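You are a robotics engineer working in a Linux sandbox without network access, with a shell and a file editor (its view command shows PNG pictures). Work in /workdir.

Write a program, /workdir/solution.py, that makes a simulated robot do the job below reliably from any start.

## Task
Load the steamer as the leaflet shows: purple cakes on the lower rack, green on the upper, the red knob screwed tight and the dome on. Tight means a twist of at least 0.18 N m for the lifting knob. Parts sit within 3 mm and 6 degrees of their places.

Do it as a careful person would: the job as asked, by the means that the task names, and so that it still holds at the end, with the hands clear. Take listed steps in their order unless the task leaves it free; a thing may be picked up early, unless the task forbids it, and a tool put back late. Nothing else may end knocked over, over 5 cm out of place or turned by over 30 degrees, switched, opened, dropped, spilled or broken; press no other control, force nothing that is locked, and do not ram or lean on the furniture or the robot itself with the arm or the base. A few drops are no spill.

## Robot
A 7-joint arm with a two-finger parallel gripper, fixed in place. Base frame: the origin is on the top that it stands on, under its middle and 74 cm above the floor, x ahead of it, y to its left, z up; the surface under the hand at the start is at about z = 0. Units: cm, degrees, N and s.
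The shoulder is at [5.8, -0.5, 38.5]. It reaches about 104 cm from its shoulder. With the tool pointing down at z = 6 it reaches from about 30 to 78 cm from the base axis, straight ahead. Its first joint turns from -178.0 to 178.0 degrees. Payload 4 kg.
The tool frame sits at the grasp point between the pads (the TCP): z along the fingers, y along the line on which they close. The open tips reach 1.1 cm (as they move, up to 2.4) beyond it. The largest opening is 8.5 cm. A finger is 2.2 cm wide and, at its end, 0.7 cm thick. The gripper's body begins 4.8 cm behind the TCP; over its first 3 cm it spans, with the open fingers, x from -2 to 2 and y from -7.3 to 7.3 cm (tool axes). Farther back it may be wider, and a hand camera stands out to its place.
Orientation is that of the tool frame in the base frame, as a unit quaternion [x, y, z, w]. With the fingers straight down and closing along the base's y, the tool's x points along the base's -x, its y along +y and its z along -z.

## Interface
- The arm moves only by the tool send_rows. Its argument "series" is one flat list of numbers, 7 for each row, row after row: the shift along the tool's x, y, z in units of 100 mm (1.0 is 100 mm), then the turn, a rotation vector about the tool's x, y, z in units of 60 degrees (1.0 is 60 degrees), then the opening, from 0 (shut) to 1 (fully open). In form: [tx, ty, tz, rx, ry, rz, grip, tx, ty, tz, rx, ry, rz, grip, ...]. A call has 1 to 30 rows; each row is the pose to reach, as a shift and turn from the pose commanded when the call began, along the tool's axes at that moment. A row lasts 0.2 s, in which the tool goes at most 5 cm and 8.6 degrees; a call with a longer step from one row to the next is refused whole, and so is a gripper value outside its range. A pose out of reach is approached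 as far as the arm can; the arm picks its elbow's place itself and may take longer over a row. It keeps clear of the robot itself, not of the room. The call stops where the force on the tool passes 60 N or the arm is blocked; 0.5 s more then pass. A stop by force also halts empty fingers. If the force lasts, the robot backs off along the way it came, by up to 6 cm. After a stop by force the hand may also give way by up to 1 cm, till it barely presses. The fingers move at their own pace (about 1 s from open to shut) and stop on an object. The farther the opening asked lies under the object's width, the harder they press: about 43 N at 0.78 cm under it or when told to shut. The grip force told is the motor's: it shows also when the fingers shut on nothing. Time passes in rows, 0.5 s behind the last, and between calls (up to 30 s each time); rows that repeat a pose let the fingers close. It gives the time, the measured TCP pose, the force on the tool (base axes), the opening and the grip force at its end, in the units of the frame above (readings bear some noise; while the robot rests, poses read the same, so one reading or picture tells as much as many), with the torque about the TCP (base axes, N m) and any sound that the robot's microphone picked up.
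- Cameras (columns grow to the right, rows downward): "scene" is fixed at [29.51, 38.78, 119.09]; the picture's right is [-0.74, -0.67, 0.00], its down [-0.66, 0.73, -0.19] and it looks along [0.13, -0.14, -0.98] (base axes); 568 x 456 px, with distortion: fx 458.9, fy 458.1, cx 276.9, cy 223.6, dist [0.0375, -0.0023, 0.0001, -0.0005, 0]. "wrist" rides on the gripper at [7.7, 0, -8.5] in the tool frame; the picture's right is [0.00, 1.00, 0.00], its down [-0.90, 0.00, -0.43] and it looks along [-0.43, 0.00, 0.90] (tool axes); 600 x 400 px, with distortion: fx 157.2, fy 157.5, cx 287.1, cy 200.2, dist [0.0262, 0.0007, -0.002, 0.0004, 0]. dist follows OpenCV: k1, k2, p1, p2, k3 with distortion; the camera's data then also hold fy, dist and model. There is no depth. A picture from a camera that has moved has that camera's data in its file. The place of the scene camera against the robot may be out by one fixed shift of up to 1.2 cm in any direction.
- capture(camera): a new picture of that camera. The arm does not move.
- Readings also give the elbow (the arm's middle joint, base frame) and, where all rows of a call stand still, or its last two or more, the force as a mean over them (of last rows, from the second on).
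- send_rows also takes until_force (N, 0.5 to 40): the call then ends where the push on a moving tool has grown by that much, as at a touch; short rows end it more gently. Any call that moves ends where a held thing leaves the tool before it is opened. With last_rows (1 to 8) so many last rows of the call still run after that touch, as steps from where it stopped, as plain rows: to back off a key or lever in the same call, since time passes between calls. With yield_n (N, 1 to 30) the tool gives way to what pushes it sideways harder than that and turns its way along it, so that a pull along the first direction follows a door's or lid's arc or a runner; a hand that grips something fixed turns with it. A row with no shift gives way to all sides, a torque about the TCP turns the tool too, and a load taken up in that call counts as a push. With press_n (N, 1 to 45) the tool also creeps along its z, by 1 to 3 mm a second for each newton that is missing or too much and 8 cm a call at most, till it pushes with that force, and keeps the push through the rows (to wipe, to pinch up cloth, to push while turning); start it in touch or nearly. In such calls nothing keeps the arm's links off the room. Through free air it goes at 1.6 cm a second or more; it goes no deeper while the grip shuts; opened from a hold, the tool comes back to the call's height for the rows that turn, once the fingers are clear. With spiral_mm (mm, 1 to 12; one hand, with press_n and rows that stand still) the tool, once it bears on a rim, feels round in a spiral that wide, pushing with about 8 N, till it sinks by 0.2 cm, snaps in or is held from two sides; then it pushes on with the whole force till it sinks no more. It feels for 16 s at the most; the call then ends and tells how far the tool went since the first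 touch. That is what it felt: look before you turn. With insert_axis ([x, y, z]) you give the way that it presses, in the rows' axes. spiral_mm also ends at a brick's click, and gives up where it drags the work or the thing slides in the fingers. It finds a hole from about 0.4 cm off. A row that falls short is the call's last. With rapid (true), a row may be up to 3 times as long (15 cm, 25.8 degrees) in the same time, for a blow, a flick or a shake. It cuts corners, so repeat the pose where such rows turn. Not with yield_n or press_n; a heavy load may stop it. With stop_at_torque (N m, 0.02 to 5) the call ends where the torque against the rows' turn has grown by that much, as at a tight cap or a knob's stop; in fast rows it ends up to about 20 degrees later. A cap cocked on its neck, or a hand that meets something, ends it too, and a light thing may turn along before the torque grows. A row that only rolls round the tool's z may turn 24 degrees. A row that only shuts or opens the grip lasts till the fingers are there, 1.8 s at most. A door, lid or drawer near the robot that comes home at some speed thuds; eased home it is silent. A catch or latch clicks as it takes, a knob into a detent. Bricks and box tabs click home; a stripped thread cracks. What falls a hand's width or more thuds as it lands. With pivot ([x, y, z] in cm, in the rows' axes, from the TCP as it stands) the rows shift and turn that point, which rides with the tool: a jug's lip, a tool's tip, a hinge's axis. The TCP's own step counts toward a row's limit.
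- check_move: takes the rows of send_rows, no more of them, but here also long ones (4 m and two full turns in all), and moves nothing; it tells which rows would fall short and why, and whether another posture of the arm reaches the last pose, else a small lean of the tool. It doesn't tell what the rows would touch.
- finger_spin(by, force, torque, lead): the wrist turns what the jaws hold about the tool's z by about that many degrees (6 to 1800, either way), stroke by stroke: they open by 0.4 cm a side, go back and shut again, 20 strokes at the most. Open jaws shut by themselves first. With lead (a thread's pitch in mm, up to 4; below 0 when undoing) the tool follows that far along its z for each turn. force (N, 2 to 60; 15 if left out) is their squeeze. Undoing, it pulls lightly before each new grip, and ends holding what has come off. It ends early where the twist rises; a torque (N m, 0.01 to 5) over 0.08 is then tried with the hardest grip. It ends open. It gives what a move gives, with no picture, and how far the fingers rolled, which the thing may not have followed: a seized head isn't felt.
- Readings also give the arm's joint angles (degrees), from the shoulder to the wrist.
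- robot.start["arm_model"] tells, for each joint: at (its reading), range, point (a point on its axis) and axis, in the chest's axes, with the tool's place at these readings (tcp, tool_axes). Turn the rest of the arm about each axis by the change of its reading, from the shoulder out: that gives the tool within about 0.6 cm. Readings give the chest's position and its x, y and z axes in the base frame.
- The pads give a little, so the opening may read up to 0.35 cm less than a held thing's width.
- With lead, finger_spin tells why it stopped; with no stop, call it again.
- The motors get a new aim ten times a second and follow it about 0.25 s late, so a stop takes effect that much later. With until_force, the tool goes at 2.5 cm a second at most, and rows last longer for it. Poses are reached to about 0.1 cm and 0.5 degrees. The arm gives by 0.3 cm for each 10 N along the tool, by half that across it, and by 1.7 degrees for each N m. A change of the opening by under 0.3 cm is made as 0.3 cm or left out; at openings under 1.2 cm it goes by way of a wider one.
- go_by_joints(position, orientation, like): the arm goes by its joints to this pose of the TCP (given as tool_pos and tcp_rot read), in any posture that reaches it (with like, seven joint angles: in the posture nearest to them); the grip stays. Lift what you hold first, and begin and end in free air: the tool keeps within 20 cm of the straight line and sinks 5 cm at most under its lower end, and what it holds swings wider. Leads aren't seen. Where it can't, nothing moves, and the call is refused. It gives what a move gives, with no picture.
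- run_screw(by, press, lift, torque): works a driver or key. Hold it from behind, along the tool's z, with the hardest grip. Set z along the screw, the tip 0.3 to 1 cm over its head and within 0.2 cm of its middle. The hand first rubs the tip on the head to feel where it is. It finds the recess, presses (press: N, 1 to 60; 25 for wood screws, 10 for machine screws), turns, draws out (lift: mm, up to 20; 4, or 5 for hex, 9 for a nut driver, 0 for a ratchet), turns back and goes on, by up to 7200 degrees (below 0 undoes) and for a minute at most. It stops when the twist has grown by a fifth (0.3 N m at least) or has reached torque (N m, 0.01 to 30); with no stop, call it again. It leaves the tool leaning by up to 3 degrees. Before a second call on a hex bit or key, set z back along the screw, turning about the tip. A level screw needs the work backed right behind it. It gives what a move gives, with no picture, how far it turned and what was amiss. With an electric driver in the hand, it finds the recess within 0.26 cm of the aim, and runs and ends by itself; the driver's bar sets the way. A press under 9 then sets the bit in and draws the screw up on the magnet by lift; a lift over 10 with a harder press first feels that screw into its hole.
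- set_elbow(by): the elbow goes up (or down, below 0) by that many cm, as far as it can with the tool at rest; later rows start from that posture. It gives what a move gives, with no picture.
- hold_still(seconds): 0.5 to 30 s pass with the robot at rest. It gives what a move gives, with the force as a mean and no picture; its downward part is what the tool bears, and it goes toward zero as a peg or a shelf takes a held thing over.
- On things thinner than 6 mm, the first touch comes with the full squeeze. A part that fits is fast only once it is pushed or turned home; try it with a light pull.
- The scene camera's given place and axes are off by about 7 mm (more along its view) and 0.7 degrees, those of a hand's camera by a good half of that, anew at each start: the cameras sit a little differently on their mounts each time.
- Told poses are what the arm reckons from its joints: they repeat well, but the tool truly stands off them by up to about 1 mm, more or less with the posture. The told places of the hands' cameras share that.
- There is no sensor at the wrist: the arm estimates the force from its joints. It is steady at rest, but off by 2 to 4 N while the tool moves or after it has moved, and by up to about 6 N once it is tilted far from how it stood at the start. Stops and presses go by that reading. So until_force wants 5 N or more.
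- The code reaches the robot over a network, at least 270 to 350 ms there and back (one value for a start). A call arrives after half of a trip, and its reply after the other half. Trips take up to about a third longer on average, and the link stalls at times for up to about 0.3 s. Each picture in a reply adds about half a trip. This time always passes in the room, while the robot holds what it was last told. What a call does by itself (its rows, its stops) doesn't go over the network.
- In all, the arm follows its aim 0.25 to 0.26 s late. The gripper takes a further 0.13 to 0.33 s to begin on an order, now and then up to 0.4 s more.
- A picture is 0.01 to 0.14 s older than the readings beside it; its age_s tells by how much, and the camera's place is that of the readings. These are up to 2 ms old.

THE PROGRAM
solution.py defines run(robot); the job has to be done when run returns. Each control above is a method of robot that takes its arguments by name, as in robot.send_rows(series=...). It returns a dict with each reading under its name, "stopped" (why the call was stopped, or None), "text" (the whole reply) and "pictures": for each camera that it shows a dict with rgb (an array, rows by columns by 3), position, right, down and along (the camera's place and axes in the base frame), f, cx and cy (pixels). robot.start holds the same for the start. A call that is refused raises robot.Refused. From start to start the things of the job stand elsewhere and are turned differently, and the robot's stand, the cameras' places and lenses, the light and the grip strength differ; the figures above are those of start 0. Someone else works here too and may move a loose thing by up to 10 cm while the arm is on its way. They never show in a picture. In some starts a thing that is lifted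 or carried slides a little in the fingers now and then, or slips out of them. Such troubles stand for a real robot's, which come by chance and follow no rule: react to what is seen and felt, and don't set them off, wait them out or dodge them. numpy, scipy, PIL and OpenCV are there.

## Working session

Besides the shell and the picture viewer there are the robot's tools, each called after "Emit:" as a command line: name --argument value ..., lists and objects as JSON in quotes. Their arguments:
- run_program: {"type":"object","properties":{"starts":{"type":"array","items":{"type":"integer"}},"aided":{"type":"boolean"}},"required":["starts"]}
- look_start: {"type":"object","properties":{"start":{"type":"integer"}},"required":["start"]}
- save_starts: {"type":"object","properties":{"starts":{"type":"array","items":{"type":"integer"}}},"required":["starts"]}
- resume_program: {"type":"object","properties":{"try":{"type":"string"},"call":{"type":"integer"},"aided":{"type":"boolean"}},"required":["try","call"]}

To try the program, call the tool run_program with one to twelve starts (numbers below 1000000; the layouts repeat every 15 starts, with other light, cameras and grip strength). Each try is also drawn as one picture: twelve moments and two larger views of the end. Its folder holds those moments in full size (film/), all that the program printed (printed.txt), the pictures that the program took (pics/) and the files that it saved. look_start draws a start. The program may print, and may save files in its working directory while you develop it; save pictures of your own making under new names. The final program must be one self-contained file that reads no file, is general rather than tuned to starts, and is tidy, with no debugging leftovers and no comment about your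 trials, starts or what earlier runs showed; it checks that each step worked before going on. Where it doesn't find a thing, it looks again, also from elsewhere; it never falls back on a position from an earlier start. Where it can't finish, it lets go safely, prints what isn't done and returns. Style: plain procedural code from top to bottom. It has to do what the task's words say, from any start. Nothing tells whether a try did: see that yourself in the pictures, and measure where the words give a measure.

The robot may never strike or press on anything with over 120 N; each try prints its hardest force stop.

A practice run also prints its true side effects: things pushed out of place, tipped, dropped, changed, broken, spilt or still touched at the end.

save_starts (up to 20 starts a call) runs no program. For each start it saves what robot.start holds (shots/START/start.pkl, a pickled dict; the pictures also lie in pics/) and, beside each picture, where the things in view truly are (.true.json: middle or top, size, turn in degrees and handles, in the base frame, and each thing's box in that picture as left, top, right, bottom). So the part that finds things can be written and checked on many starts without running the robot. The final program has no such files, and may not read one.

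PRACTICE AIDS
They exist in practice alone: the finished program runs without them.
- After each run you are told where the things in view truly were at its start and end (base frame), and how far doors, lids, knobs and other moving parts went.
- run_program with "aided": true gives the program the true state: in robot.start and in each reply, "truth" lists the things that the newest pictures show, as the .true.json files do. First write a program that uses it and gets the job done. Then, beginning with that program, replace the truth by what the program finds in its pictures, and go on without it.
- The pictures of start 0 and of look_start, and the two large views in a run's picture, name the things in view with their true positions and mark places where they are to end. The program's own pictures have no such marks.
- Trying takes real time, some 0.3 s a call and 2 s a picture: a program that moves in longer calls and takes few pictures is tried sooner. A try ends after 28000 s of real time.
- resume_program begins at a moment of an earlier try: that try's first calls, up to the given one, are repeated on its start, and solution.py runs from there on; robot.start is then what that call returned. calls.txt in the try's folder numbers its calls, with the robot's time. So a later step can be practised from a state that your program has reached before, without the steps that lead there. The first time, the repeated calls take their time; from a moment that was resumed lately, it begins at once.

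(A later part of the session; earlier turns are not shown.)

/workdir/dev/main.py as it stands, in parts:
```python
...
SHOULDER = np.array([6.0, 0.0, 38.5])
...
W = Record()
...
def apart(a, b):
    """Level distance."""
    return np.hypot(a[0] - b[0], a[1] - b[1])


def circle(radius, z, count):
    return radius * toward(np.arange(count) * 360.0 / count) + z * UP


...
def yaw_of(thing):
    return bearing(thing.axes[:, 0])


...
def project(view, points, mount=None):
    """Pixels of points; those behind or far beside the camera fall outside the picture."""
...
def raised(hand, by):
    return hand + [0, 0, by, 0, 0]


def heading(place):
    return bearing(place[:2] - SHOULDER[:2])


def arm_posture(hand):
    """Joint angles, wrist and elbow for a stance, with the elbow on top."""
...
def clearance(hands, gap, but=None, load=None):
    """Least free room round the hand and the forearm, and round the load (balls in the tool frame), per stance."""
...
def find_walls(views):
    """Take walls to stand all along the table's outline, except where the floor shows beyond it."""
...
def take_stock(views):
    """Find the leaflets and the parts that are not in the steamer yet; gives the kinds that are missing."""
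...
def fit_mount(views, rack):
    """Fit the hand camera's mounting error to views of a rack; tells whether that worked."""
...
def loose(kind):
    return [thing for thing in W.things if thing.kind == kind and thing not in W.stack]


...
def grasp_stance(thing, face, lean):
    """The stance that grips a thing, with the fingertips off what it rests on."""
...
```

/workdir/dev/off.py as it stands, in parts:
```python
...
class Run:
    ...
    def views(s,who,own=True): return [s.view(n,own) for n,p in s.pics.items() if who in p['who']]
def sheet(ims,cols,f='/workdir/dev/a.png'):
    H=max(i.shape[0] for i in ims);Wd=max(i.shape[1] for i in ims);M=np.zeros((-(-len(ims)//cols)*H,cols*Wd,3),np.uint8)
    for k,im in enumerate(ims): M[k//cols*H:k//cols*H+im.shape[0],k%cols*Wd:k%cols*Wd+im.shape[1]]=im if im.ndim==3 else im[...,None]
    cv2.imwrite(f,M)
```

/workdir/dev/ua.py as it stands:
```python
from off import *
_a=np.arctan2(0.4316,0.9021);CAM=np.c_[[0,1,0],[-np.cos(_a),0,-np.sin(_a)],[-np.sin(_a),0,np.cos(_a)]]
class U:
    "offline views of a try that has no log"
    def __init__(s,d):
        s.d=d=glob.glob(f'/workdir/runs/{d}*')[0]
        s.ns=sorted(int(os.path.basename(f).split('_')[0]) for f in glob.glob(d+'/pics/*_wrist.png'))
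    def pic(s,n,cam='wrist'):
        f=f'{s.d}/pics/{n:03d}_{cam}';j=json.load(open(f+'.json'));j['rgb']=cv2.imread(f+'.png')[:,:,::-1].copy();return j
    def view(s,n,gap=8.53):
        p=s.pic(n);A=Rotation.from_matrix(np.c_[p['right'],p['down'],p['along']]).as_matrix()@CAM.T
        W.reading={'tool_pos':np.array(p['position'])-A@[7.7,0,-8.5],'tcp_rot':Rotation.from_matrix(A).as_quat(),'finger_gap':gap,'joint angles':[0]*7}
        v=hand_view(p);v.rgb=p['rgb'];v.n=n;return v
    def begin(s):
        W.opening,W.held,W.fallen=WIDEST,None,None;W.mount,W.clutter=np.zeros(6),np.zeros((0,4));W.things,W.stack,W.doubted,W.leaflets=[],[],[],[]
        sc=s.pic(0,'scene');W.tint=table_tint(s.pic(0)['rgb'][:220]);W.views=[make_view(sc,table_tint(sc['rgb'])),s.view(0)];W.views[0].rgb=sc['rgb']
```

Emit:
run_program --starts '[212,213,214,215,216,217,218,219,220,221,222,223]' --aided false

```text
start 212: the program ran to its end; ended at 1210 s after 543 calls; force stops 0; side effects: none; picture: runs/037_start212/film.png
truly, at the start (base frame, cm): spacer tube middle [39.7, 27.4, 1.6], turned -72.0 degrees; steaming rack middle [57.0, 28.7, 1.2], turned -135.0 degrees; purple cake cup middle [23.3, 18.4, 1.9], turned -132.0 degrees; purple cake cup middle [33.8, 18.2, 1.9], turned 56.0 degrees; purple cake cup middle [48.8, 42.0, 1.9], turned 115.0 degrees; purple cake cup middle [22.7, 2.6, 1.9], turned 161.0 degrees; purple cake cup middle [25.7, -15.2, 1.9], turned -127.0 degrees; spacer tube middle [45.3, 20.3, 1.6], turned -17.0 degrees; steaming rack middle [69.7, 14.8, 1.2], turned -131.0 degrees; green cake cup middle [66.9, 39.2, 1.9], turned -137.0 degrees; green cake cup middle [74.7, 31.5, 1.9], turned 177.0 degrees; green cake cup middle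 [15.5, -4.9, 1.9], turned -40.0 degrees; green cake cup middle [19.2, -29.8, 1.9], turned 126.0 degrees; green cake cup middle [63.4, 50.5, 1.9], turned 104.0 degrees; glass dome middle [38.6, -22.6, 7.6], turned -132.0 degrees; lifting knob middle [30.7, -5.8, 1.2], turned -67.0 degrees
truly, at the end (base frame, cm): steaming rack middle [48.7, 3.6, 11.2], turned -172.0 degrees; purple cake cup middle [53.7, 6.1, 5.3], turned -135.0 degrees; purple cake cup middle [47.9, 9.1, 5.3], turned 45.0 degrees; steaming rack middle [48.7, 3.6, 5.8], turned -136.0 degrees; green cake cup middle [54.2, 2.7, 10.7], turned -136.0 degrees; green cake cup middle [43.6, 1.2, 10.7], turned -134.0 degrees; green cake cup middle [51.3, 8.6, 10.7], turned 44.0 degrees; green cake cup middle [44.8, 7.6, 10.7], turned -136.0 degrees; green cake cup middle [49.5, -2.0, 10.7], turned 47.0 degrees; glass dome middle [48.7, 3.6, 11.0], turned -94.0 degrees; lifting knob middle [48.6, 3.6, 13.6], turned -100.0 degrees; steamer pan middle [48.6, 3.6, 6.7], turned -136.0 degrees; leaflet middle [74.7, -9.6, 13.3], turned -135.0 degrees
The steamer is loaded.

start 213: the program ran to its end; ended at 1287 s after 580 calls; force stops 0; side effects: none; picture: runs/037_start213/film.png
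truly, at the start (base frame, cm): spacer tube middle [24.1, 22.2, 1.6], turned -90.0 degrees; steaming rack middle [64.0, 42.9, 1.2], turned -135.0 degrees; purple cake cup middle [42.1, 29.3, 1.9], turned -172.0 degrees; purple cake cup middle [32.1, 5.2, 1.9], turned -116.0 degrees; purple cake cup middle [73.7, 58.4, 1.9], turned -161.0 degrees; purple cake cup middle [33.1, 18.2, 1.9], turned 169.0 degrees; purple cake cup middle [38.6, 36.3, 1.9], turned 139.0 degrees; spacer tube middle [51.7, 38.6, 1.6], turned -55.0 degrees; steaming rack middle [77.6, 29.3, 1.2], turned -138.0 degrees; green cake cup middle [55.3, 53.6, 1.9], turned -118.0 degrees; green cake cup middle [90.0, 40.7, 1.9], turned -143.0 degrees; green cake cup middle [25.2, -12.5, 1.9], turned 130.0 degrees; green cake cup middle [29.9, -3.9, 1.9], turned -2.0 degrees; green cake cup middle [82.1, 46.6, 1.9], turned -120.0 degrees; glass dome middle [44.8, -12.7, 7.6], turned 134.0 degrees; lifting knob middle [39.9, 8.2, 1.2], turned 160.0 degrees
truly, at the end (base frame, cm): steaming rack middle [55.9, 17.9, 11.2], turned -172.0 degrees; purple cake cup middle [50.3, 18.8, 5.3], turned -134.0 degrees; steaming rack middle [55.8, 17.9, 5.8], turned -135.0 degrees; green cake cup middle [50.9, 15.4, 10.7], turned -137.0 degrees; green cake cup middle [52.0, 21.9, 10.7], turned -136.0 degrees; green cake cup middle [56.6, 12.4, 10.7], turned -136.0 degrees; green cake cup middle [58.5, 22.7, 10.7], turned -137.0 degrees; green cake cup middle [61.4, 16.9, 10.7], turned -134.0 degrees; glass dome middle [55.9, 18.0, 11.0], turned 171.0 degrees; steamer pan middle [55.8, 17.9, 6.7], turned -135.0 degrees; leaflet middle [83.1, 5.3, 13.3], turned -136.0 degrees
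The steamer is loaded.

start 214: the program ran to its end; ended at 1266 s after 590 calls; force stops 0; side effects: none; picture: runs/037_start214/film.png
truly, at the start (base frame, cm): spacer tube middle [33.2, 0.5, 1.6], turned 58.0 degrees; steaming rack middle [50.8, 14.6, 1.2], turned -135.0 degrees; purple cake cup middle [17.3, 5.2, 1.9], turned -54.0 degrees; purple cake cup middle [27.0, -24.7, 1.9], turned 53.0 degrees; purple cake cup middle [52.8, 35.8, 1.9], turned 59.0 degrees; purple cake cup middle [22.7, -9.8, 1.9], turned 34.0 degrees; purple cake cup middle [30.3, 5.7, 1.9], turned 35.0 degrees; spacer tube middle [63.7, 24.6, 1.6], turned -163.0 degrees; steaming rack middle [63.2, 0.7, 1.2], turned -137.0 degrees; green cake cup middle [73.6, 24.1, 1.9], turned -118.0 degrees; green cake cup middle [79.0, 7.6, 1.9], turned -171.0 degrees; green cake cup middle [16.7, -31.1, 1.9], turned -45.0 degrees; green cake cup middle [1.6, -27.1, 1.9], turned -107.0 degrees; green cake cup middle [68.7, 14.0, 1.9], turned 37.0 degrees; glass dome middle [33.5, -42.2, 7.6], turned 127.0 degrees; lifting knob middle [24.2, 16.0, 1.2], turned 153.0 degrees
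truly, at the end (base frame, cm): steaming rack middle [41.8, -10.5, 11.2], turned -171.0 degrees; purple cake cup middle [46.7, -7.8, 5.3], turned 44.0 degrees; purple cake cup middle [40.9, -4.9, 5.3], turned 44.0 degrees; steaming rack middle [41.8, -10.4, 5.8], turned -135.0 degrees; green cake cup middle [42.6, -16.0, 10.7], turned -135.0 degrees; green cake cup middle [47.2, -11.3, 10.7], turned -136.0 degrees; green cake cup middle [44.3, -5.4, 10.7], turned 47.0 degrees; green cake cup middle [37.7, -6.5, 10.7], turned 44.0 degrees; green cake cup middle [36.8, -13.1, 10.7], turned 47.0 degrees; glass dome middle [41.9, -10.5, 11.0], turned 168.0 degrees; lifting knob middle [41.7, -10.5, 13.6], turned 83.0 degrees; steamer pan middle [41.7, -10.5, 6.7], turned -134.0 degrees; leaflet middle [67.7, -23.8, 13.3], turned -135.0 degrees
The steamer is loaded.

start 215: the program ran to its end; ended at 1099 s after 626 calls; force stops 0; side effects: none; picture: runs/037_start215/film.png
truly, at the start (base frame, cm): spacer tube middle [33.4, 17.5, 1.6], turned 35.0 degrees; steaming rack middle [49.7, 36.8, 1.2], turned 107.0 degrees; purple cake cup middle [25.1, 1.9, 1.9], turned -159.0 degrees; purple cake cup middle [39.1, -10.0, 1.9], turned -85.0 degrees; purple cake cup middle [78.6, 36.2, 1.9], turned -43.0 degrees; purple cake cup middle [34.5, -2.2, 1.9], turned 18.0 degrees; purple cake cup middle [46.5, 17.5, 1.9], turned -148.0 degrees; spacer tube middle [41.5, 22.0, 1.6], turned -114.0 degrees; steaming rack middle [76.9, 16.2, 1.2], turned -132.0 degrees; green cake cup middle [62.9, 21.0, 1.9], turned 135.0 degrees; green cake cup middle [67.9, 40.6, 1.9], turned 129.0 degrees; green cake cup middle [39.7, 13.5, 1.9], turned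 -38.0 degrees; green cake cup middle [23.3, -25.1, 1.9], turned 136.0 degrees; green cake cup middle [102.7, 14.6, 1.9], turned -73.0 degrees; glass dome middle [47.0, -29.1, 7.6], turned -1.0 degrees; lifting knob middle [35.3, 7.9, 1.2], turned -58.0 degrees
truly, at the end (base frame, cm): steaming rack middle [55.7, 3.6, 11.2], turned 46.0 degrees; purple cake cup middle [50.3, 4.4, 5.3], turned -133.0 degrees; purple cake cup middle [59.8, -0.4, 5.3], turned -135.0 degrees; purple cake cup middle [60.8, 6.1, 5.3], turned 46.0 degrees; purple cake cup middle [54.9, 9.2, 5.3], turned -132.0 degrees; steaming rack middle [55.9, 3.7, 5.9], turned -135.0 degrees; green cake cup middle [58.4, 8.6, 10.7], turned 46.0 degrees; green cake cup middle [61.4, 2.8, 10.7], turned 47.0 degrees; green cake cup middle [50.9, 1.0, 10.7], turned -135.0 degrees; green cake cup middle [51.8, 7.5, 10.7], turned -134.0 degrees; green cake cup middle [102.7, 14.6, 1.9], turned -73.0 degrees; glass dome middle [47.0, -29.1, 7.6], turned -1.0 degrees; lifting knob middle [35.3, 7.9, 1.2], turned -58.0 degrees
Trouble: there is no room to grip the green cake.
Trouble: there is no room to grip the green cake.
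Trouble: there is no room to grip the green cake.
Trouble: there is no room to grip the green cake.
Trouble: there is no room to grip the green cake.
Trouble: there is no room to grip the green cake.
Trouble: there is no room to grip the green cake.
Stopped: a step failed again and again. Not done: green cake 5, red knob, dome.

start 216: the program ran to its end; ended at 1110 s after 487 calls; force stops 0; side effects: none; picture: runs/037_start216/film.png
truly, at the start (base frame, cm): spacer tube middle [39.8, -21.3, 1.6], turned -52.0 degrees; steaming rack middle [57.6, -25.2, 1.2], turned 178.0 degrees; purple cake cup middle [3.1, -26.0, 1.9], turned 85.0 degrees; purple cake cup middle [18.0, -22.0, 1.9], turned 115.0 degrees; purple cake cup middle [69.7, -41.5, 1.9], turned 158.0 degrees; purple cake cup middle [26.5, -12.1, 1.9], turned -111.0 degrees; purple cake cup middle [9.7, -30.3, 1.9], turned -2.0 degrees; spacer tube middle [33.0, -17.1, 1.6], turned -126.0 degrees; steaming rack middle [55.6, -44.8, 1.2], turned -180.0 degrees; green cake cup middle [49.9, -10.0, 1.9], turned 30.0 degrees; green cake cup middle [69.8, -49.4, 1.9], turned 21.0 degrees; green cake cup middle [-4.0, -24.8, 1.9], turned 12.0 degrees; green cake cup middle [10.0, -37.5, 1.9], turned 119.0 degrees; green cake cup middle [64.8, -11.4, 1.9], turned 10.0 degrees; glass dome middle [-1.0, -54.0, 7.6], turned -1.0 degrees; lifting knob middle [16.2, -48.4, 1.2], turned -88.0 degrees
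truly, at the end (base frame, cm): steaming rack middle [32.1, -37.0, 11.2], turned 144.0 degrees; green cake cup middle [28.7, -41.5, 10.7], turned -1.0 degrees; green cake cup middle [26.7, -35.3, 10.7], turned 0.0 degrees; green cake cup middle [37.3, -35.3, 10.7], turned 0.0 degrees; green cake cup middle [32.1, -31.4, 10.7], turned -179.0 degrees; green cake cup middle [35.3, -41.5, 10.7], turned 0.0 degrees; glass dome middle [32.0, -37.1, 11.0], turned 41.0 degrees; steamer pan middle [32.0, -37.0, 6.7], turned 180.0 degrees; leaflet middle [41.0, -64.7, 13.3], turned -180.0 degrees
The steamer is loaded.

start 217: the program ran to its end; ended at 1104 s after 503 calls; force stops 0; side effects: none; picture: runs/037_start217/film.png
truly, at the start (base frame, cm): spacer tube middle [39.5, 13.4, 1.6], turned 124.0 degrees; steaming rack middle [53.6, 27.0, 1.2], turned -146.0 degrees; purple cake cup middle [18.7, -1.0, 1.9], turned -108.0 degrees; purple cake cup middle [26.8, -19.9, 1.9], turned -91.0 degrees; purple cake cup middle [71.2, 31.8, 1.9], turned 102.0 degrees; purple cake cup middle [26.3, 11.2, 1.9], turned 138.0 degrees; purple cake cup middle [38.2, -18.8, 1.9], turned 35.0 degrees; spacer tube middle [31.6, 2.0, 1.6], turned 176.0 degrees; steaming rack middle [69.8, 7.7, 1.2], turned -133.0 degrees; green cake cup middle [50.8, 47.0, 1.9], turned -60.0 degrees; green cake cup middle [85.3, 11.7, 1.9], turned 118.0 degrees; green cake cup middle [31.0, -11.4, 1.9], turned -75.0 degrees; green cake cup middle [25.2, -40.2, 1.9], turned -98.0 degrees; green cake cup middle [78.1, 23.4, 1.9], turned 153.0 degrees; glass dome middle [44.8, -34.3, 7.6], turned -135.0 degrees; lifting knob middle [37.1, 8.6, 1.2], turned 166.0 degrees
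truly, at the end (base frame, cm): steaming rack middle [48.9, -3.5, 11.2], turned -170.0 degrees; purple cake cup middle [47.8, 2.0, 5.3], turned 46.0 degrees; steaming rack middle [48.9, -3.4, 5.8], turned -134.0 degrees; green cake cup middle [54.3, -4.3, 10.7], turned -135.0 degrees; green cake cup middle [49.8, -9.0, 10.7], turned 45.0 degrees; green cake cup middle [44.9, 0.4, 10.7], turned -135.0 degrees; green cake cup middle [43.9, -6.1, 10.7], turned 46.0 degrees; green cake cup middle [51.4, 1.5, 10.7], turned 44.0 degrees; glass dome middle [48.8, -3.5, 11.0], turned -98.0 degrees; steamer pan middle [48.8, -3.5, 6.7], turned -135.0 degrees; leaflet middle [75.7, -15.9, 13.3], turned -135.0 degrees
The steamer is loaded.

start 218: the program ran to its end; ended at 1073 s after 476 calls; force stops 0; side effects: none; picture: runs/037_start218/film.png
truly, at the start (base frame, cm): spacer tube middle [21.8, -33.8, 1.6], turned -168.0 degrees; steaming rack middle [22.5, 7.6, 1.2], turned -2.0 degrees; purple cake cup middle [20.2, -40.9, 1.9], turned 157.0 degrees; purple cake cup middle [42.8, -61.8, 1.9], turned -4.0 degrees; purple cake cup middle [59.9, 23.1, 1.9], turned -158.0 degrees; purple cake cup middle [19.0, -13.3, 1.9], turned -133.0 degrees; purple cake cup middle [37.4, -45.9, 1.9], turned 158.0 degrees; spacer tube middle [50.6, -9.8, 1.6], turned -67.0 degrees; steaming rack middle [44.8, 5.6, 1.2], turned -90.0 degrees; green cake cup middle [21.5, 23.8, 1.9], turned -5.0 degrees; green cake cup middle [51.0, 22.6, 1.9], turned -41.0 degrees; green cake cup middle [20.1, -50.9, 1.9], turned 7.0 degrees; green cake cup middle [27.1, -52.8, 1.9], turned 3.0 degrees; green cake cup middle [32.0, 22.1, 1.9], turned -137.0 degrees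; glass dome middle [53.9, -42.4, 7.6], turned -90.0 degrees; lifting knob middle [33.3, -37.3, 1.2], turned 63.0 degrees
truly, at the end (base frame, cm): steaming rack middle [36.9, -17.9, 11.2], turned -55.0 degrees; purple cake cup middle [32.5, -21.2, 5.3], turned -91.0 degrees; steaming rack middle [37.1, -18.0, 5.8], turned -163.0 degrees; green cake cup middle [41.5, -21.4, 10.7], turned -90.0 degrees; green cake cup middle [31.5, -17.9, 10.7], turned -91.0 degrees; green cake cup middle [35.3, -23.3, 10.7], turned 88.0 degrees; green cake cup middle [35.4, -12.7, 10.7], turned 91.0 degrees; green cake cup middle [41.6, -14.8, 10.7], turned 90.0 degrees; glass dome middle [37.2, -18.0, 11.0], turned -79.0 degrees; steamer pan middle [37.0, -18.0, 6.7], turned -90.0 degrees; leaflet middle [64.9, -7.1, 13.3], turned -91.0 degrees
The steamer is loaded.

start 219: the program ran to its end; ended at 1148 s after 526 calls; force stops 0; side effects: none; picture: runs/037_start219/film.png
truly, at the start (base frame, cm): spacer tube middle [44.1, 29.1, 1.6], turned 20.0 degrees; steaming rack middle [63.6, 29.4, 1.2], turned -135.0 degrees; purple cake cup middle [41.5, -6.9, 1.9], turned -143.0 degrees; purple cake cup middle [31.8, -1.7, 1.9], turned -72.0 degrees; purple cake cup middle [51.0, 21.7, 1.9], turned 76.0 degrees; purple cake cup middle [40.4, 9.3, 1.9], turned 155.0 degrees; purple cake cup middle [39.5, 18.6, 1.9], turned 55.0 degrees; spacer tube middle [23.7, 12.2, 1.6], turned -23.0 degrees; steaming rack middle [77.6, 15.6, 1.2], turned -137.0 degrees; green cake cup middle [59.7, 49.0, 1.9], turned -2.0 degrees; green cake cup middle [74.8, 38.3, 1.9], turned -130.0 degrees; green cake cup middle [25.5, -8.8, 1.9], turned -9.0 degrees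; green cake cup middle [21.0, -20.5, 1.9], turned -90.0 degrees; green cake cup middle [87.7, 26.3, 1.9], turned 80.0 degrees; glass dome middle [46.1, -29.8, 7.6], turned -52.0 degrees; lifting knob middle [46.3, 15.4, 1.2], turned -77.0 degrees
truly, at the end (base frame, cm): steaming rack middle [55.9, 3.6, 11.2], turned -172.0 degrees; purple cake cup middle [50.4, 4.5, 5.3], turned -133.0 degrees; purple cake cup middle [60.9, 6.1, 5.3], turned -136.0 degrees; purple cake cup middle [55.1, 9.1, 5.3], turned 47.0 degrees; steaming rack middle [55.9, 3.6, 5.8], turned -135.0 degrees; green cake cup middle [56.7, -2.0, 10.7], turned 46.0 degrees; green cake cup middle [61.4, 2.6, 10.7], turned -135.0 degrees; green cake cup middle [58.5, 8.5, 10.7], turned 43.0 degrees; green cake cup middle [51.9, 7.6, 10.7], turned 46.0 degrees; green cake cup middle [50.9, 1.1, 10.7], turned 46.0 degrees; glass dome middle [56.0, 3.6, 11.0], turned -11.0 degrees; lifting knob middle [55.9, 3.6, 13.6], turned -112.0 degrees; steamer pan middle [55.9, 3.6, 6.7], turned -135.0 degrees; leaflet middle [81.8, -9.6, 13.3], turned -135.0 degrees
The steamer is loaded.

start 220: the program ran to its end; ended at 1108 s after 521 calls; force stops 0; side effects: none; picture: runs/037_start220/film.png
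truly, at the start (base frame, cm): spacer tube middle [47.6, -17.9, 1.6], turned 54.0 degrees; steaming rack middle [60.3, -12.9, 1.2], turned 177.0 degrees; purple cake cup middle [19.6, -23.2, 1.9], turned 164.0 degrees; purple cake cup middle [28.3, -20.6, 1.9], turned -27.0 degrees; purple cake cup middle [80.0, -27.6, 1.9], turned -175.0 degrees; purple cake cup middle [36.2, -14.7, 1.9], turned -85.0 degrees; purple cake cup middle [20.8, -34.5, 1.9], turned 35.0 degrees; spacer tube middle [78.9, -15.5, 1.6], turned -90.0 degrees; steaming rack middle [66.8, -41.4, 1.2], turned 175.0 degrees; green cake cup middle [74.9, -2.8, 1.9], turned -38.0 degrees; green cake cup middle [81.9, -37.1, 1.9], turned 128.0 degrees; green cake cup middle [11.9, -25.5, 1.9], turned -89.0 degrees; green cake cup middle [3.0, -23.4, 1.9], turned -142.0 degrees; green cake cup middle [84.7, -14.6, 1.9], turned 167.0 degrees; glass dome middle [12.5, -53.8, 7.6], turned -129.0 degrees; lifting knob middle [4.1, -31.3, 1.2], turned 8.0 degrees
truly, at the end (base frame, cm): steaming rack middle [42.0, -37.1, 11.2], turned 143.0 degrees; steaming rack middle [42.1, -37.0, 5.8], turned 179.0 degrees; green cake cup middle [36.7, -35.3, 10.7], turned 0.0 degrees; green cake cup middle [38.7, -41.5, 10.7], turned 0.0 degrees; green cake cup middle [42.0, -31.4, 10.7], turned 0.0 degrees; green cake cup middle [47.4, -35.3, 10.7], turned 0.0 degrees; green cake cup middle [45.3, -41.6, 10.7], turned -179.0 degrees; glass dome middle [42.1, -37.1, 11.0], turned -92.0 degrees; steamer pan middle [42.0, -37.0, 6.7], turned 180.0 degrees; leaflet middle [53.8, -64.7, 13.3], turned 179.0 degrees
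The steamer is loaded.

start 221: the program ran to its end; ended at 1151 s after 498 calls; force stops 0; side effects: none; picture: runs/037_start221/film.png
truly, at the start (base frame, cm): spacer tube middle [32.5, 14.3, 1.6], turned -87.0 degrees; steaming rack middle [57.0, 21.6, 1.2], turned -135.0 degrees; purple cake cup middle [25.0, 1.3, 1.9], turned 130.0 degrees; purple cake cup middle [30.3, -26.5, 1.9], turned 123.0 degrees; purple cake cup middle [65.9, 44.5, 1.9], turned -97.0 degrees; purple cake cup middle [24.7, -21.0, 1.9], turned -85.0 degrees; purple cake cup middle [35.4, -18.9, 1.9], turned 68.0 degrees; spacer tube middle [37.5, 23.7, 1.6], turned -136.0 degrees; steaming rack middle [71.0, 7.6, 1.2], turned -135.0 degrees; green cake cup middle [44.0, 41.8, 1.9], turned 63.0 degrees; green cake cup middle [71.4, 27.5, 1.9], turned 116.0 degrees; green cake cup middle [13.6, -24.5, 1.9], turned -116.0 degrees; green cake cup middle [20.2, -33.8, 1.9], turned 46.0 degrees; green cake cup middle [95.1, 5.3, 1.9], turned -171.0 degrees; glass dome middle [43.3, -33.9, 7.6], turned -132.0 degrees; lifting knob middle [47.8, 29.8, 1.2], turned -55.0 degrees
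truly, at the end (base frame, cm): steaming rack middle [48.9, -3.5, 11.2], turned -172.0 degrees; steaming rack middle [48.9, -3.5, 5.8], turned -136.0 degrees; green cake cup middle [45.0, 0.5, 10.7], turned 44.0 degrees; green cake cup middle [51.5, 1.5, 10.7], turned 45.0 degrees; green cake cup middle [43.7, -6.0, 10.7], turned -135.0 degrees; green cake cup middle [54.3, -4.5, 10.7], turned 45.0 degrees; green cake cup middle [49.6, -9.1, 10.7], turned -135.0 degrees; glass dome middle [48.9, -3.7, 11.0], turned -94.0 degrees; steamer pan middle [48.8, -3.5, 6.7], turned -135.0 degrees; leaflet middle [74.7, -16.7, 13.3], turned -135.0 degrees
The steamer is loaded.

start 222: the program ran to its end; ended at 1170 s after 541 calls; force stops 0; side effects: none; picture: runs/037_start222/film.png
truly, at the start (base frame, cm): spacer tube middle [43.6, 10.4, 1.6], turned -165.0 degrees; steaming rack middle [56.7, 20.0, 1.2], turned -135.0 degrees; purple cake cup middle [24.2, -3.3, 1.9], turned -136.0 degrees; purple cake cup middle [26.2, -18.1, 1.9], turned -102.0 degrees; purple cake cup middle [75.1, 27.8, 1.9], turned -102.0 degrees; purple cake cup middle [33.4, 10.6, 1.9], turned -142.0 degrees; purple cake cup middle [14.2, -24.0, 1.9], turned 36.0 degrees; spacer tube middle [38.5, 15.6, 1.6], turned -3.0 degrees; steaming rack middle [71.0, 7.7, 1.2], turned -135.0 degrees; green cake cup middle [67.9, 38.3, 1.9], turned -68.0 degrees; green cake cup middle [87.1, 12.2, 1.9], turned -51.0 degrees; green cake cup middle [14.7, -5.9, 1.9], turned -23.0 degrees; green cake cup middle [20.9, -33.4, 1.9], turned 47.0 degrees; green cake cup middle [41.6, 37.1, 1.9], turned 22.0 degrees; glass dome middle [38.2, -27.6, 7.6], turned -135.0 degrees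; lifting knob middle [32.3, -14.8, 1.2], turned -37.0 degrees
truly, at the end (base frame, cm): steaming rack middle [48.9, -3.5, 5.8], turned -135.0 degrees; purple cake cup middle [53.8, -1.0, 5.3], turned 43.0 degrees; purple cake cup middle [47.9, 2.0, 5.3], turned -133.0 degrees; purple cake cup middle [43.2, -2.7, 5.3], turned 46.0 degrees; steaming rack middle [48.8, -3.5, 11.2], turned -171.0 degrees; green cake cup middle [49.7, -9.1, 10.7], turned -135.0 degrees; green cake cup middle [44.9, 0.5, 10.7], turned 48.0 degrees; green cake cup middle [51.3, 1.5, 10.7], turned 46.0 degrees; green cake cup middle [43.8, -6.1, 10.7], turned 46.0 degrees; green cake cup middle [54.3, -4.5, 10.7], turned 44.0 degrees; glass dome middle [48.9, -3.6, 11.0], turned -100.0 degrees; lifting knob middle [48.8, -3.5, 13.6], turned -175.0 degrees; steamer pan middle [48.8, -3.5, 6.7], turned -135.0 degrees; leaflet middle [74.7, -16.7, 13.3], turned -135.0 degrees
The steamer is loaded.

start 223: the program ran to its end; ended at 1139 s after 520 calls; force stops 0; side effects: none; picture: runs/037_start223/film.png
truly, at the start (base frame, cm): spacer tube middle [43.8, 12.5, 1.6], turned 139.0 degrees; steaming rack middle [47.0, 34.4, 1.2], turned -44.0 degrees; purple cake cup middle [25.8, -4.9, 1.9], turned -146.0 degrees; purple cake cup middle [26.7, -16.2, 1.9], turned 48.0 degrees; purple cake cup middle [62.3, 39.8, 1.9], turned -34.0 degrees; purple cake cup middle [31.2, 18.6, 1.9], turned -81.0 degrees; purple cake cup middle [32.1, -8.8, 1.9], turned 38.0 degrees; spacer tube middle [35.3, 13.8, 1.6], turned 72.0 degrees; steaming rack middle [74.5, 11.2, 1.2], turned -135.0 degrees; green cake cup middle [62.8, 29.6, 1.9], turned -127.0 degrees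; green cake cup middle [90.5, 17.5, 1.9], turned -138.0 degrees; green cake cup middle [17.4, -12.6, 1.9], turned -68.0 degrees; green cake cup middle [17.9, -25.5, 1.9], turned -57.0 degrees; green cake cup middle [81.4, 24.9, 1.9], turned 47.0 degrees; glass dome middle [41.8, -27.8, 7.6], turned -179.0 degrees; lifting knob middle [33.6, 3.5, 1.2], turned 89.0 degrees
truly, at the end (base frame, cm): steaming rack middle [52.3, 0.1, 11.2], turned -99.0 degrees; purple cake cup middle [46.7, 1.0, 5.3], turned 45.0 degrees; purple cake cup middle [57.3, 2.6, 5.3], turned -136.0 degrees; purple cake cup middle [51.4, 5.6, 5.3], turned 44.0 degrees; steaming rack middle [52.3, 0.1, 5.8], turned -136.0 degrees; green cake cup middle [54.9, 5.0, 10.7], turned -134.0 degrees; green cake cup middle [48.3, 4.1, 10.7], turned -135.0 degrees; green cake cup middle [47.3, -2.4, 10.7], turned 45.0 degrees; green cake cup middle [53.2, -5.5, 10.7], turned 46.0 degrees; green cake cup middle [57.9, -0.9, 10.7], turned 45.0 degrees; glass dome middle [52.4, 0.0, 11.0], turned -143.0 degrees; lifting knob middle [52.3, 0.0, 13.6], turned 28.0 degrees; steamer pan middle [52.3, 0.0, 6.7], turned -135.0 degrees; leaflet middle [81.3, -10.0, 13.3], turned -135.0 degrees
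The steamer is loaded.
```

```bash
cd /workdir/dev; cat > w1.py <<'E'
from ua import *
main.dbg=lambda *a:None
u=U('037_start215');u.begin();H=[(n,u.view(n).hand) for n in u.ns[1:70]]
k=[i for i,(n,h) in enumerate(H) if h[2]<25][0];V=[u.view(n) for n,h in H[:k]];find_walls(W.views+V)
take_stock(V);C=[u.view(n) for n,h in H[k:k+7]];fit_mount(C,min(loose('rack'),key=lambda r:apart(r.place,C[3].hand)));take_stock(V);print(W.mount)
cake=max(loose('green cake'),key=lambda t:t.place[0]);print(cake.place,apart(cake.place,SHOULDER))
print([(n,*np.round(u.view(n).hand[:5]).astype(int).tolist()) for n in u.ns[-75:] if u.view(n).hand[0]>70])
print('clutter',W.clutter[np.hypot(*(W.clutter[:,:2]-cake.place[:2]).T)<20]);print([(l.place,yaw_of(l)) for l in W.leaflets],W.walls)
for name,p in (('seen',cake.place),('true',np.array([102.7,14.6,0]))):
    cake.place=p
    for lean in (45,50,55,60,65,70,75,80):
        out=[]
        for turn in (-20,-10,0,10,20,30):
            h=grasp_stance(cake,heading(p)+turn,lean);col=[raised(h,r) for r in (0,1.5,3,5)]
            out.append('%5.1f/%4.1f'%(np.linalg.norm(arm_posture(h)[1]-SHOULDER),clearance(col,6,cake).min()))
        print(name,lean,*out,'z %.1f nod %.0f'%(h[2],arm_posture(grasp_stance(cake,heading(p),lean))[0][5]))
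E
python3 w1.py
```

```text
[-0.49 -0.2  -0.69 -0.1   0.65 -0.48]
[102.16  14.88   0.  ] 97.3001053094953
[]
clutter [[103.5  33.    1.2   3.5]
 [105.   33.    1.2   2. ]
 [103.5  34.5   1.2   2. ]
 [105.   34.5   1.2   2. ]]
[(array([74.6 , -2.36,  0.  ]), np.float64(-44.61724373089118))] [array([[  0.77,  -0.64,  -0.  , -11.28]]), array([[  1.,   0.,   0., -22.]]), array([[  0.7 ,   0.71,   0.  , -24.69]]), array([[ -0.2 ,   0.98,   0.  , -72.17]]), array([[ -0.71,   0.7 ,   0.  , -73.41]]), array([[  -1.  ,    0.09,    0.  , -115.25]]), array([[  -0.96,   -0.27,    0.  , -124.3 ]])]
seen 45  77.4/ 0.7  76.1/ 0.4  75.7/ 0.3  76.1/-1.0  77.4/-2.2  79.5/-3.1 z 3.0 nod 35
seen 50  76.1/ 0.4  74.7/ 0.0  74.2/-0.1  74.7/-1.5  76.1/-2.9  78.4/-3.6 z 2.9 nod 28
seen 55  75.1/ 0.1  73.6/-0.3  73.0/-0.4  73.6/-2.0  75.1/-3.6  77.6/-4.2 z 2.9 nod 13
seen 60  74.4/-0.1  72.8/-0.6  72.2/-0.7  72.8/-2.4  74.4/-4.1  77.1/-4.8 z 2.8 nod 1
seen 65  74.1/-0.2  72.3/-0.8  71.7/-1.1  72.3/-2.8  74.1/-4.5  76.8/-5.3 z 2.6 nod -8
seen 70  74.0/-1.0  72.2/-1.0  71.6/-1.5  72.2/-3.2  74.0/-4.9  76.9/-5.7 z 2.5 nod -16
seen 75  74.3/-1.0  72.4/-1.1  71.8/-1.9  72.4/-3.6  74.3/-5.3  77.2/-6.4 z 2.4 nod -23
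seen 80  74.9/-1.0  73.0/-1.2  72.3/-2.3  73.0/-4.0  74.9/-5.8  77.9/-7.0 z 2.3 nod -27
true 45  77.9/ 0.9  76.6/ 0.5  76.1/ 0.3  76.6/-1.2  77.9/-2.1  80.0/-3.6 z 3.0 nod 35
true 50  76.6/ 0.6  75.2/ 0.2  74.7/-0.1  75.2/-1.7  76.6/-2.9  78.9/-4.0 z 2.9 nod 28
true 55  75.6/ 0.3  74.0/-0.1  73.5/-0.6  74.0/-2.2  75.6/-3.6  78.1/-4.5 z 2.9 nod 20
true 60  74.9/ 0.1  73.2/-0.4  72.7/-1.0  73.2/-2.7  74.9/-4.2  77.6/-5.0 z 2.8 nod 4
true 65  74.5/-0.1  72.8/-0.6  72.2/-1.4  72.8/-3.2  74.5/-4.7  77.3/-5.6 z 2.6 nod -6
true 70  74.5/-1.0  72.6/-1.0  72.0/-1.8  72.6/-3.6  74.5/-5.1  77.4/-6.2 z 2.5 nod -14
true 75  74.7/-1.0  72.9/-1.0  72.2/-2.3  72.9/-4.0  74.7/-5.4  77.7/-6.8 z 2.4 nod -20
true 80  75.3/-1.0  73.4/-1.0  72.8/-2.7  73.4/-4.5  75.3/-5.7  78.3/-7.5 z 2.3 nod -24
```

View /workdir/runs/037_start215/film.png

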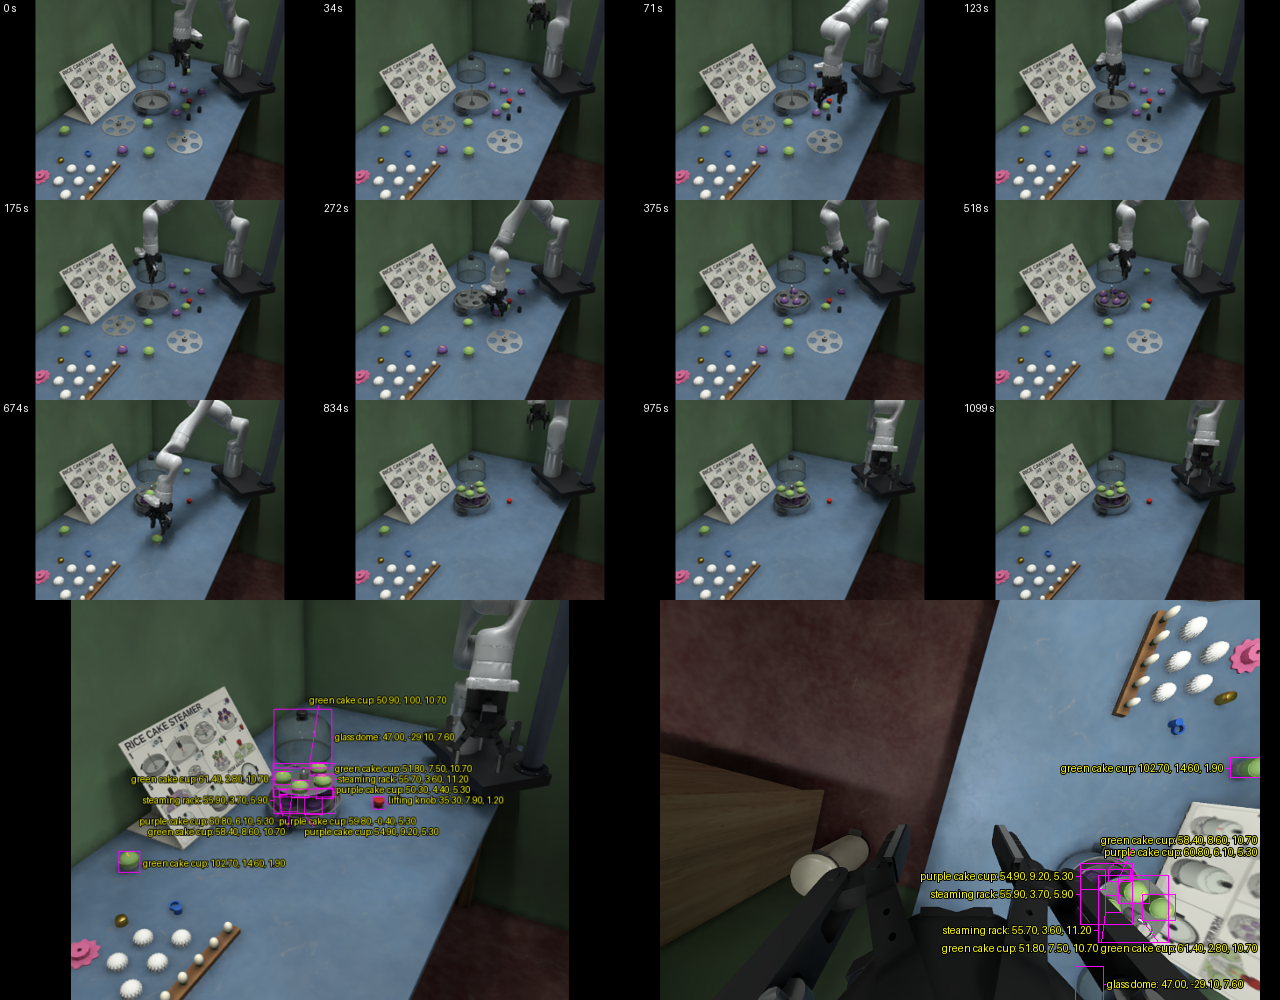

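```bash
cd /workdir/dev; cat > w2.py <<'E'
from ua import *
ims=[]
def draw(v,L,k=2):
    im=cv2.resize(v.rgb[:,:,::-1],None,fx=k,fy=k,interpolation=cv2.INTER_CUBIC);im=(255*(im/255.)**0.7).astype(np.uint8)
    for y in (-21,21):
        P=np.array([(0,y,0.4),(14.9,y,26.2),(19.3,y,26.2),(19.3,y,0),(0,y,0)])
        Q=np.vstack([np.linspace(a,b,25) for a,b in zip(P,P[1:])])
        for p in project(v,L.place+Q@L.axes.T): cv2.circle(im,tuple(np.round(p*k+.5).astype(int)),1,(0,0,255),-1)
    return im
u=U('036_start200');u.begin();main.dbg=lambda *a:None
H=[(n,u.view(n).hand) for n in u.ns[1:]];k=[i for i,(n,h) in enumerate(H) if h[2]<25][0];V=[u.view(n) for n,h in H[:k]];find_walls(W.views+V)
take_stock(V);C=[u.view(n) for n,h in H[k:k+7]];fit_mount(C,min(loose('rack'),key=lambda r:apart(r.place,C[3].hand)));take_stock(V);L=W.leaflets[0];print(L.place,yaw_of(L))
far=[(n,h) for n,h in H if h[0]>74];print([(n,h.round(1)) for n,h in far])
ims=[draw(u.view(far[-1][0],6),L)]
s=W.views[0];im=draw(s,L,4);c=(project(s,L.place+[5,0,10])*4).astype(int);ims.append(cv2.copyMakeBorder(im,600,600,600,600,0)[c[1]+200:c[1]+1000,c[0]:c[0]+1200])
sheet(ims,1)
E
python3 w2.py
```

```text
[74.28 -3.14  0.  ] -45.299816025637185
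[(137, array([76.8, 16.2,  8. , 12.6, -0.1])), (142, array([76.8, 16.2,  8. , 12.6,  0.1])), (274, array([77.9, 36.1,  8.2, 26.3, 20.1])), (463, array([101.1,  14.7,   7.7,   3.4,  55.2]))]
```

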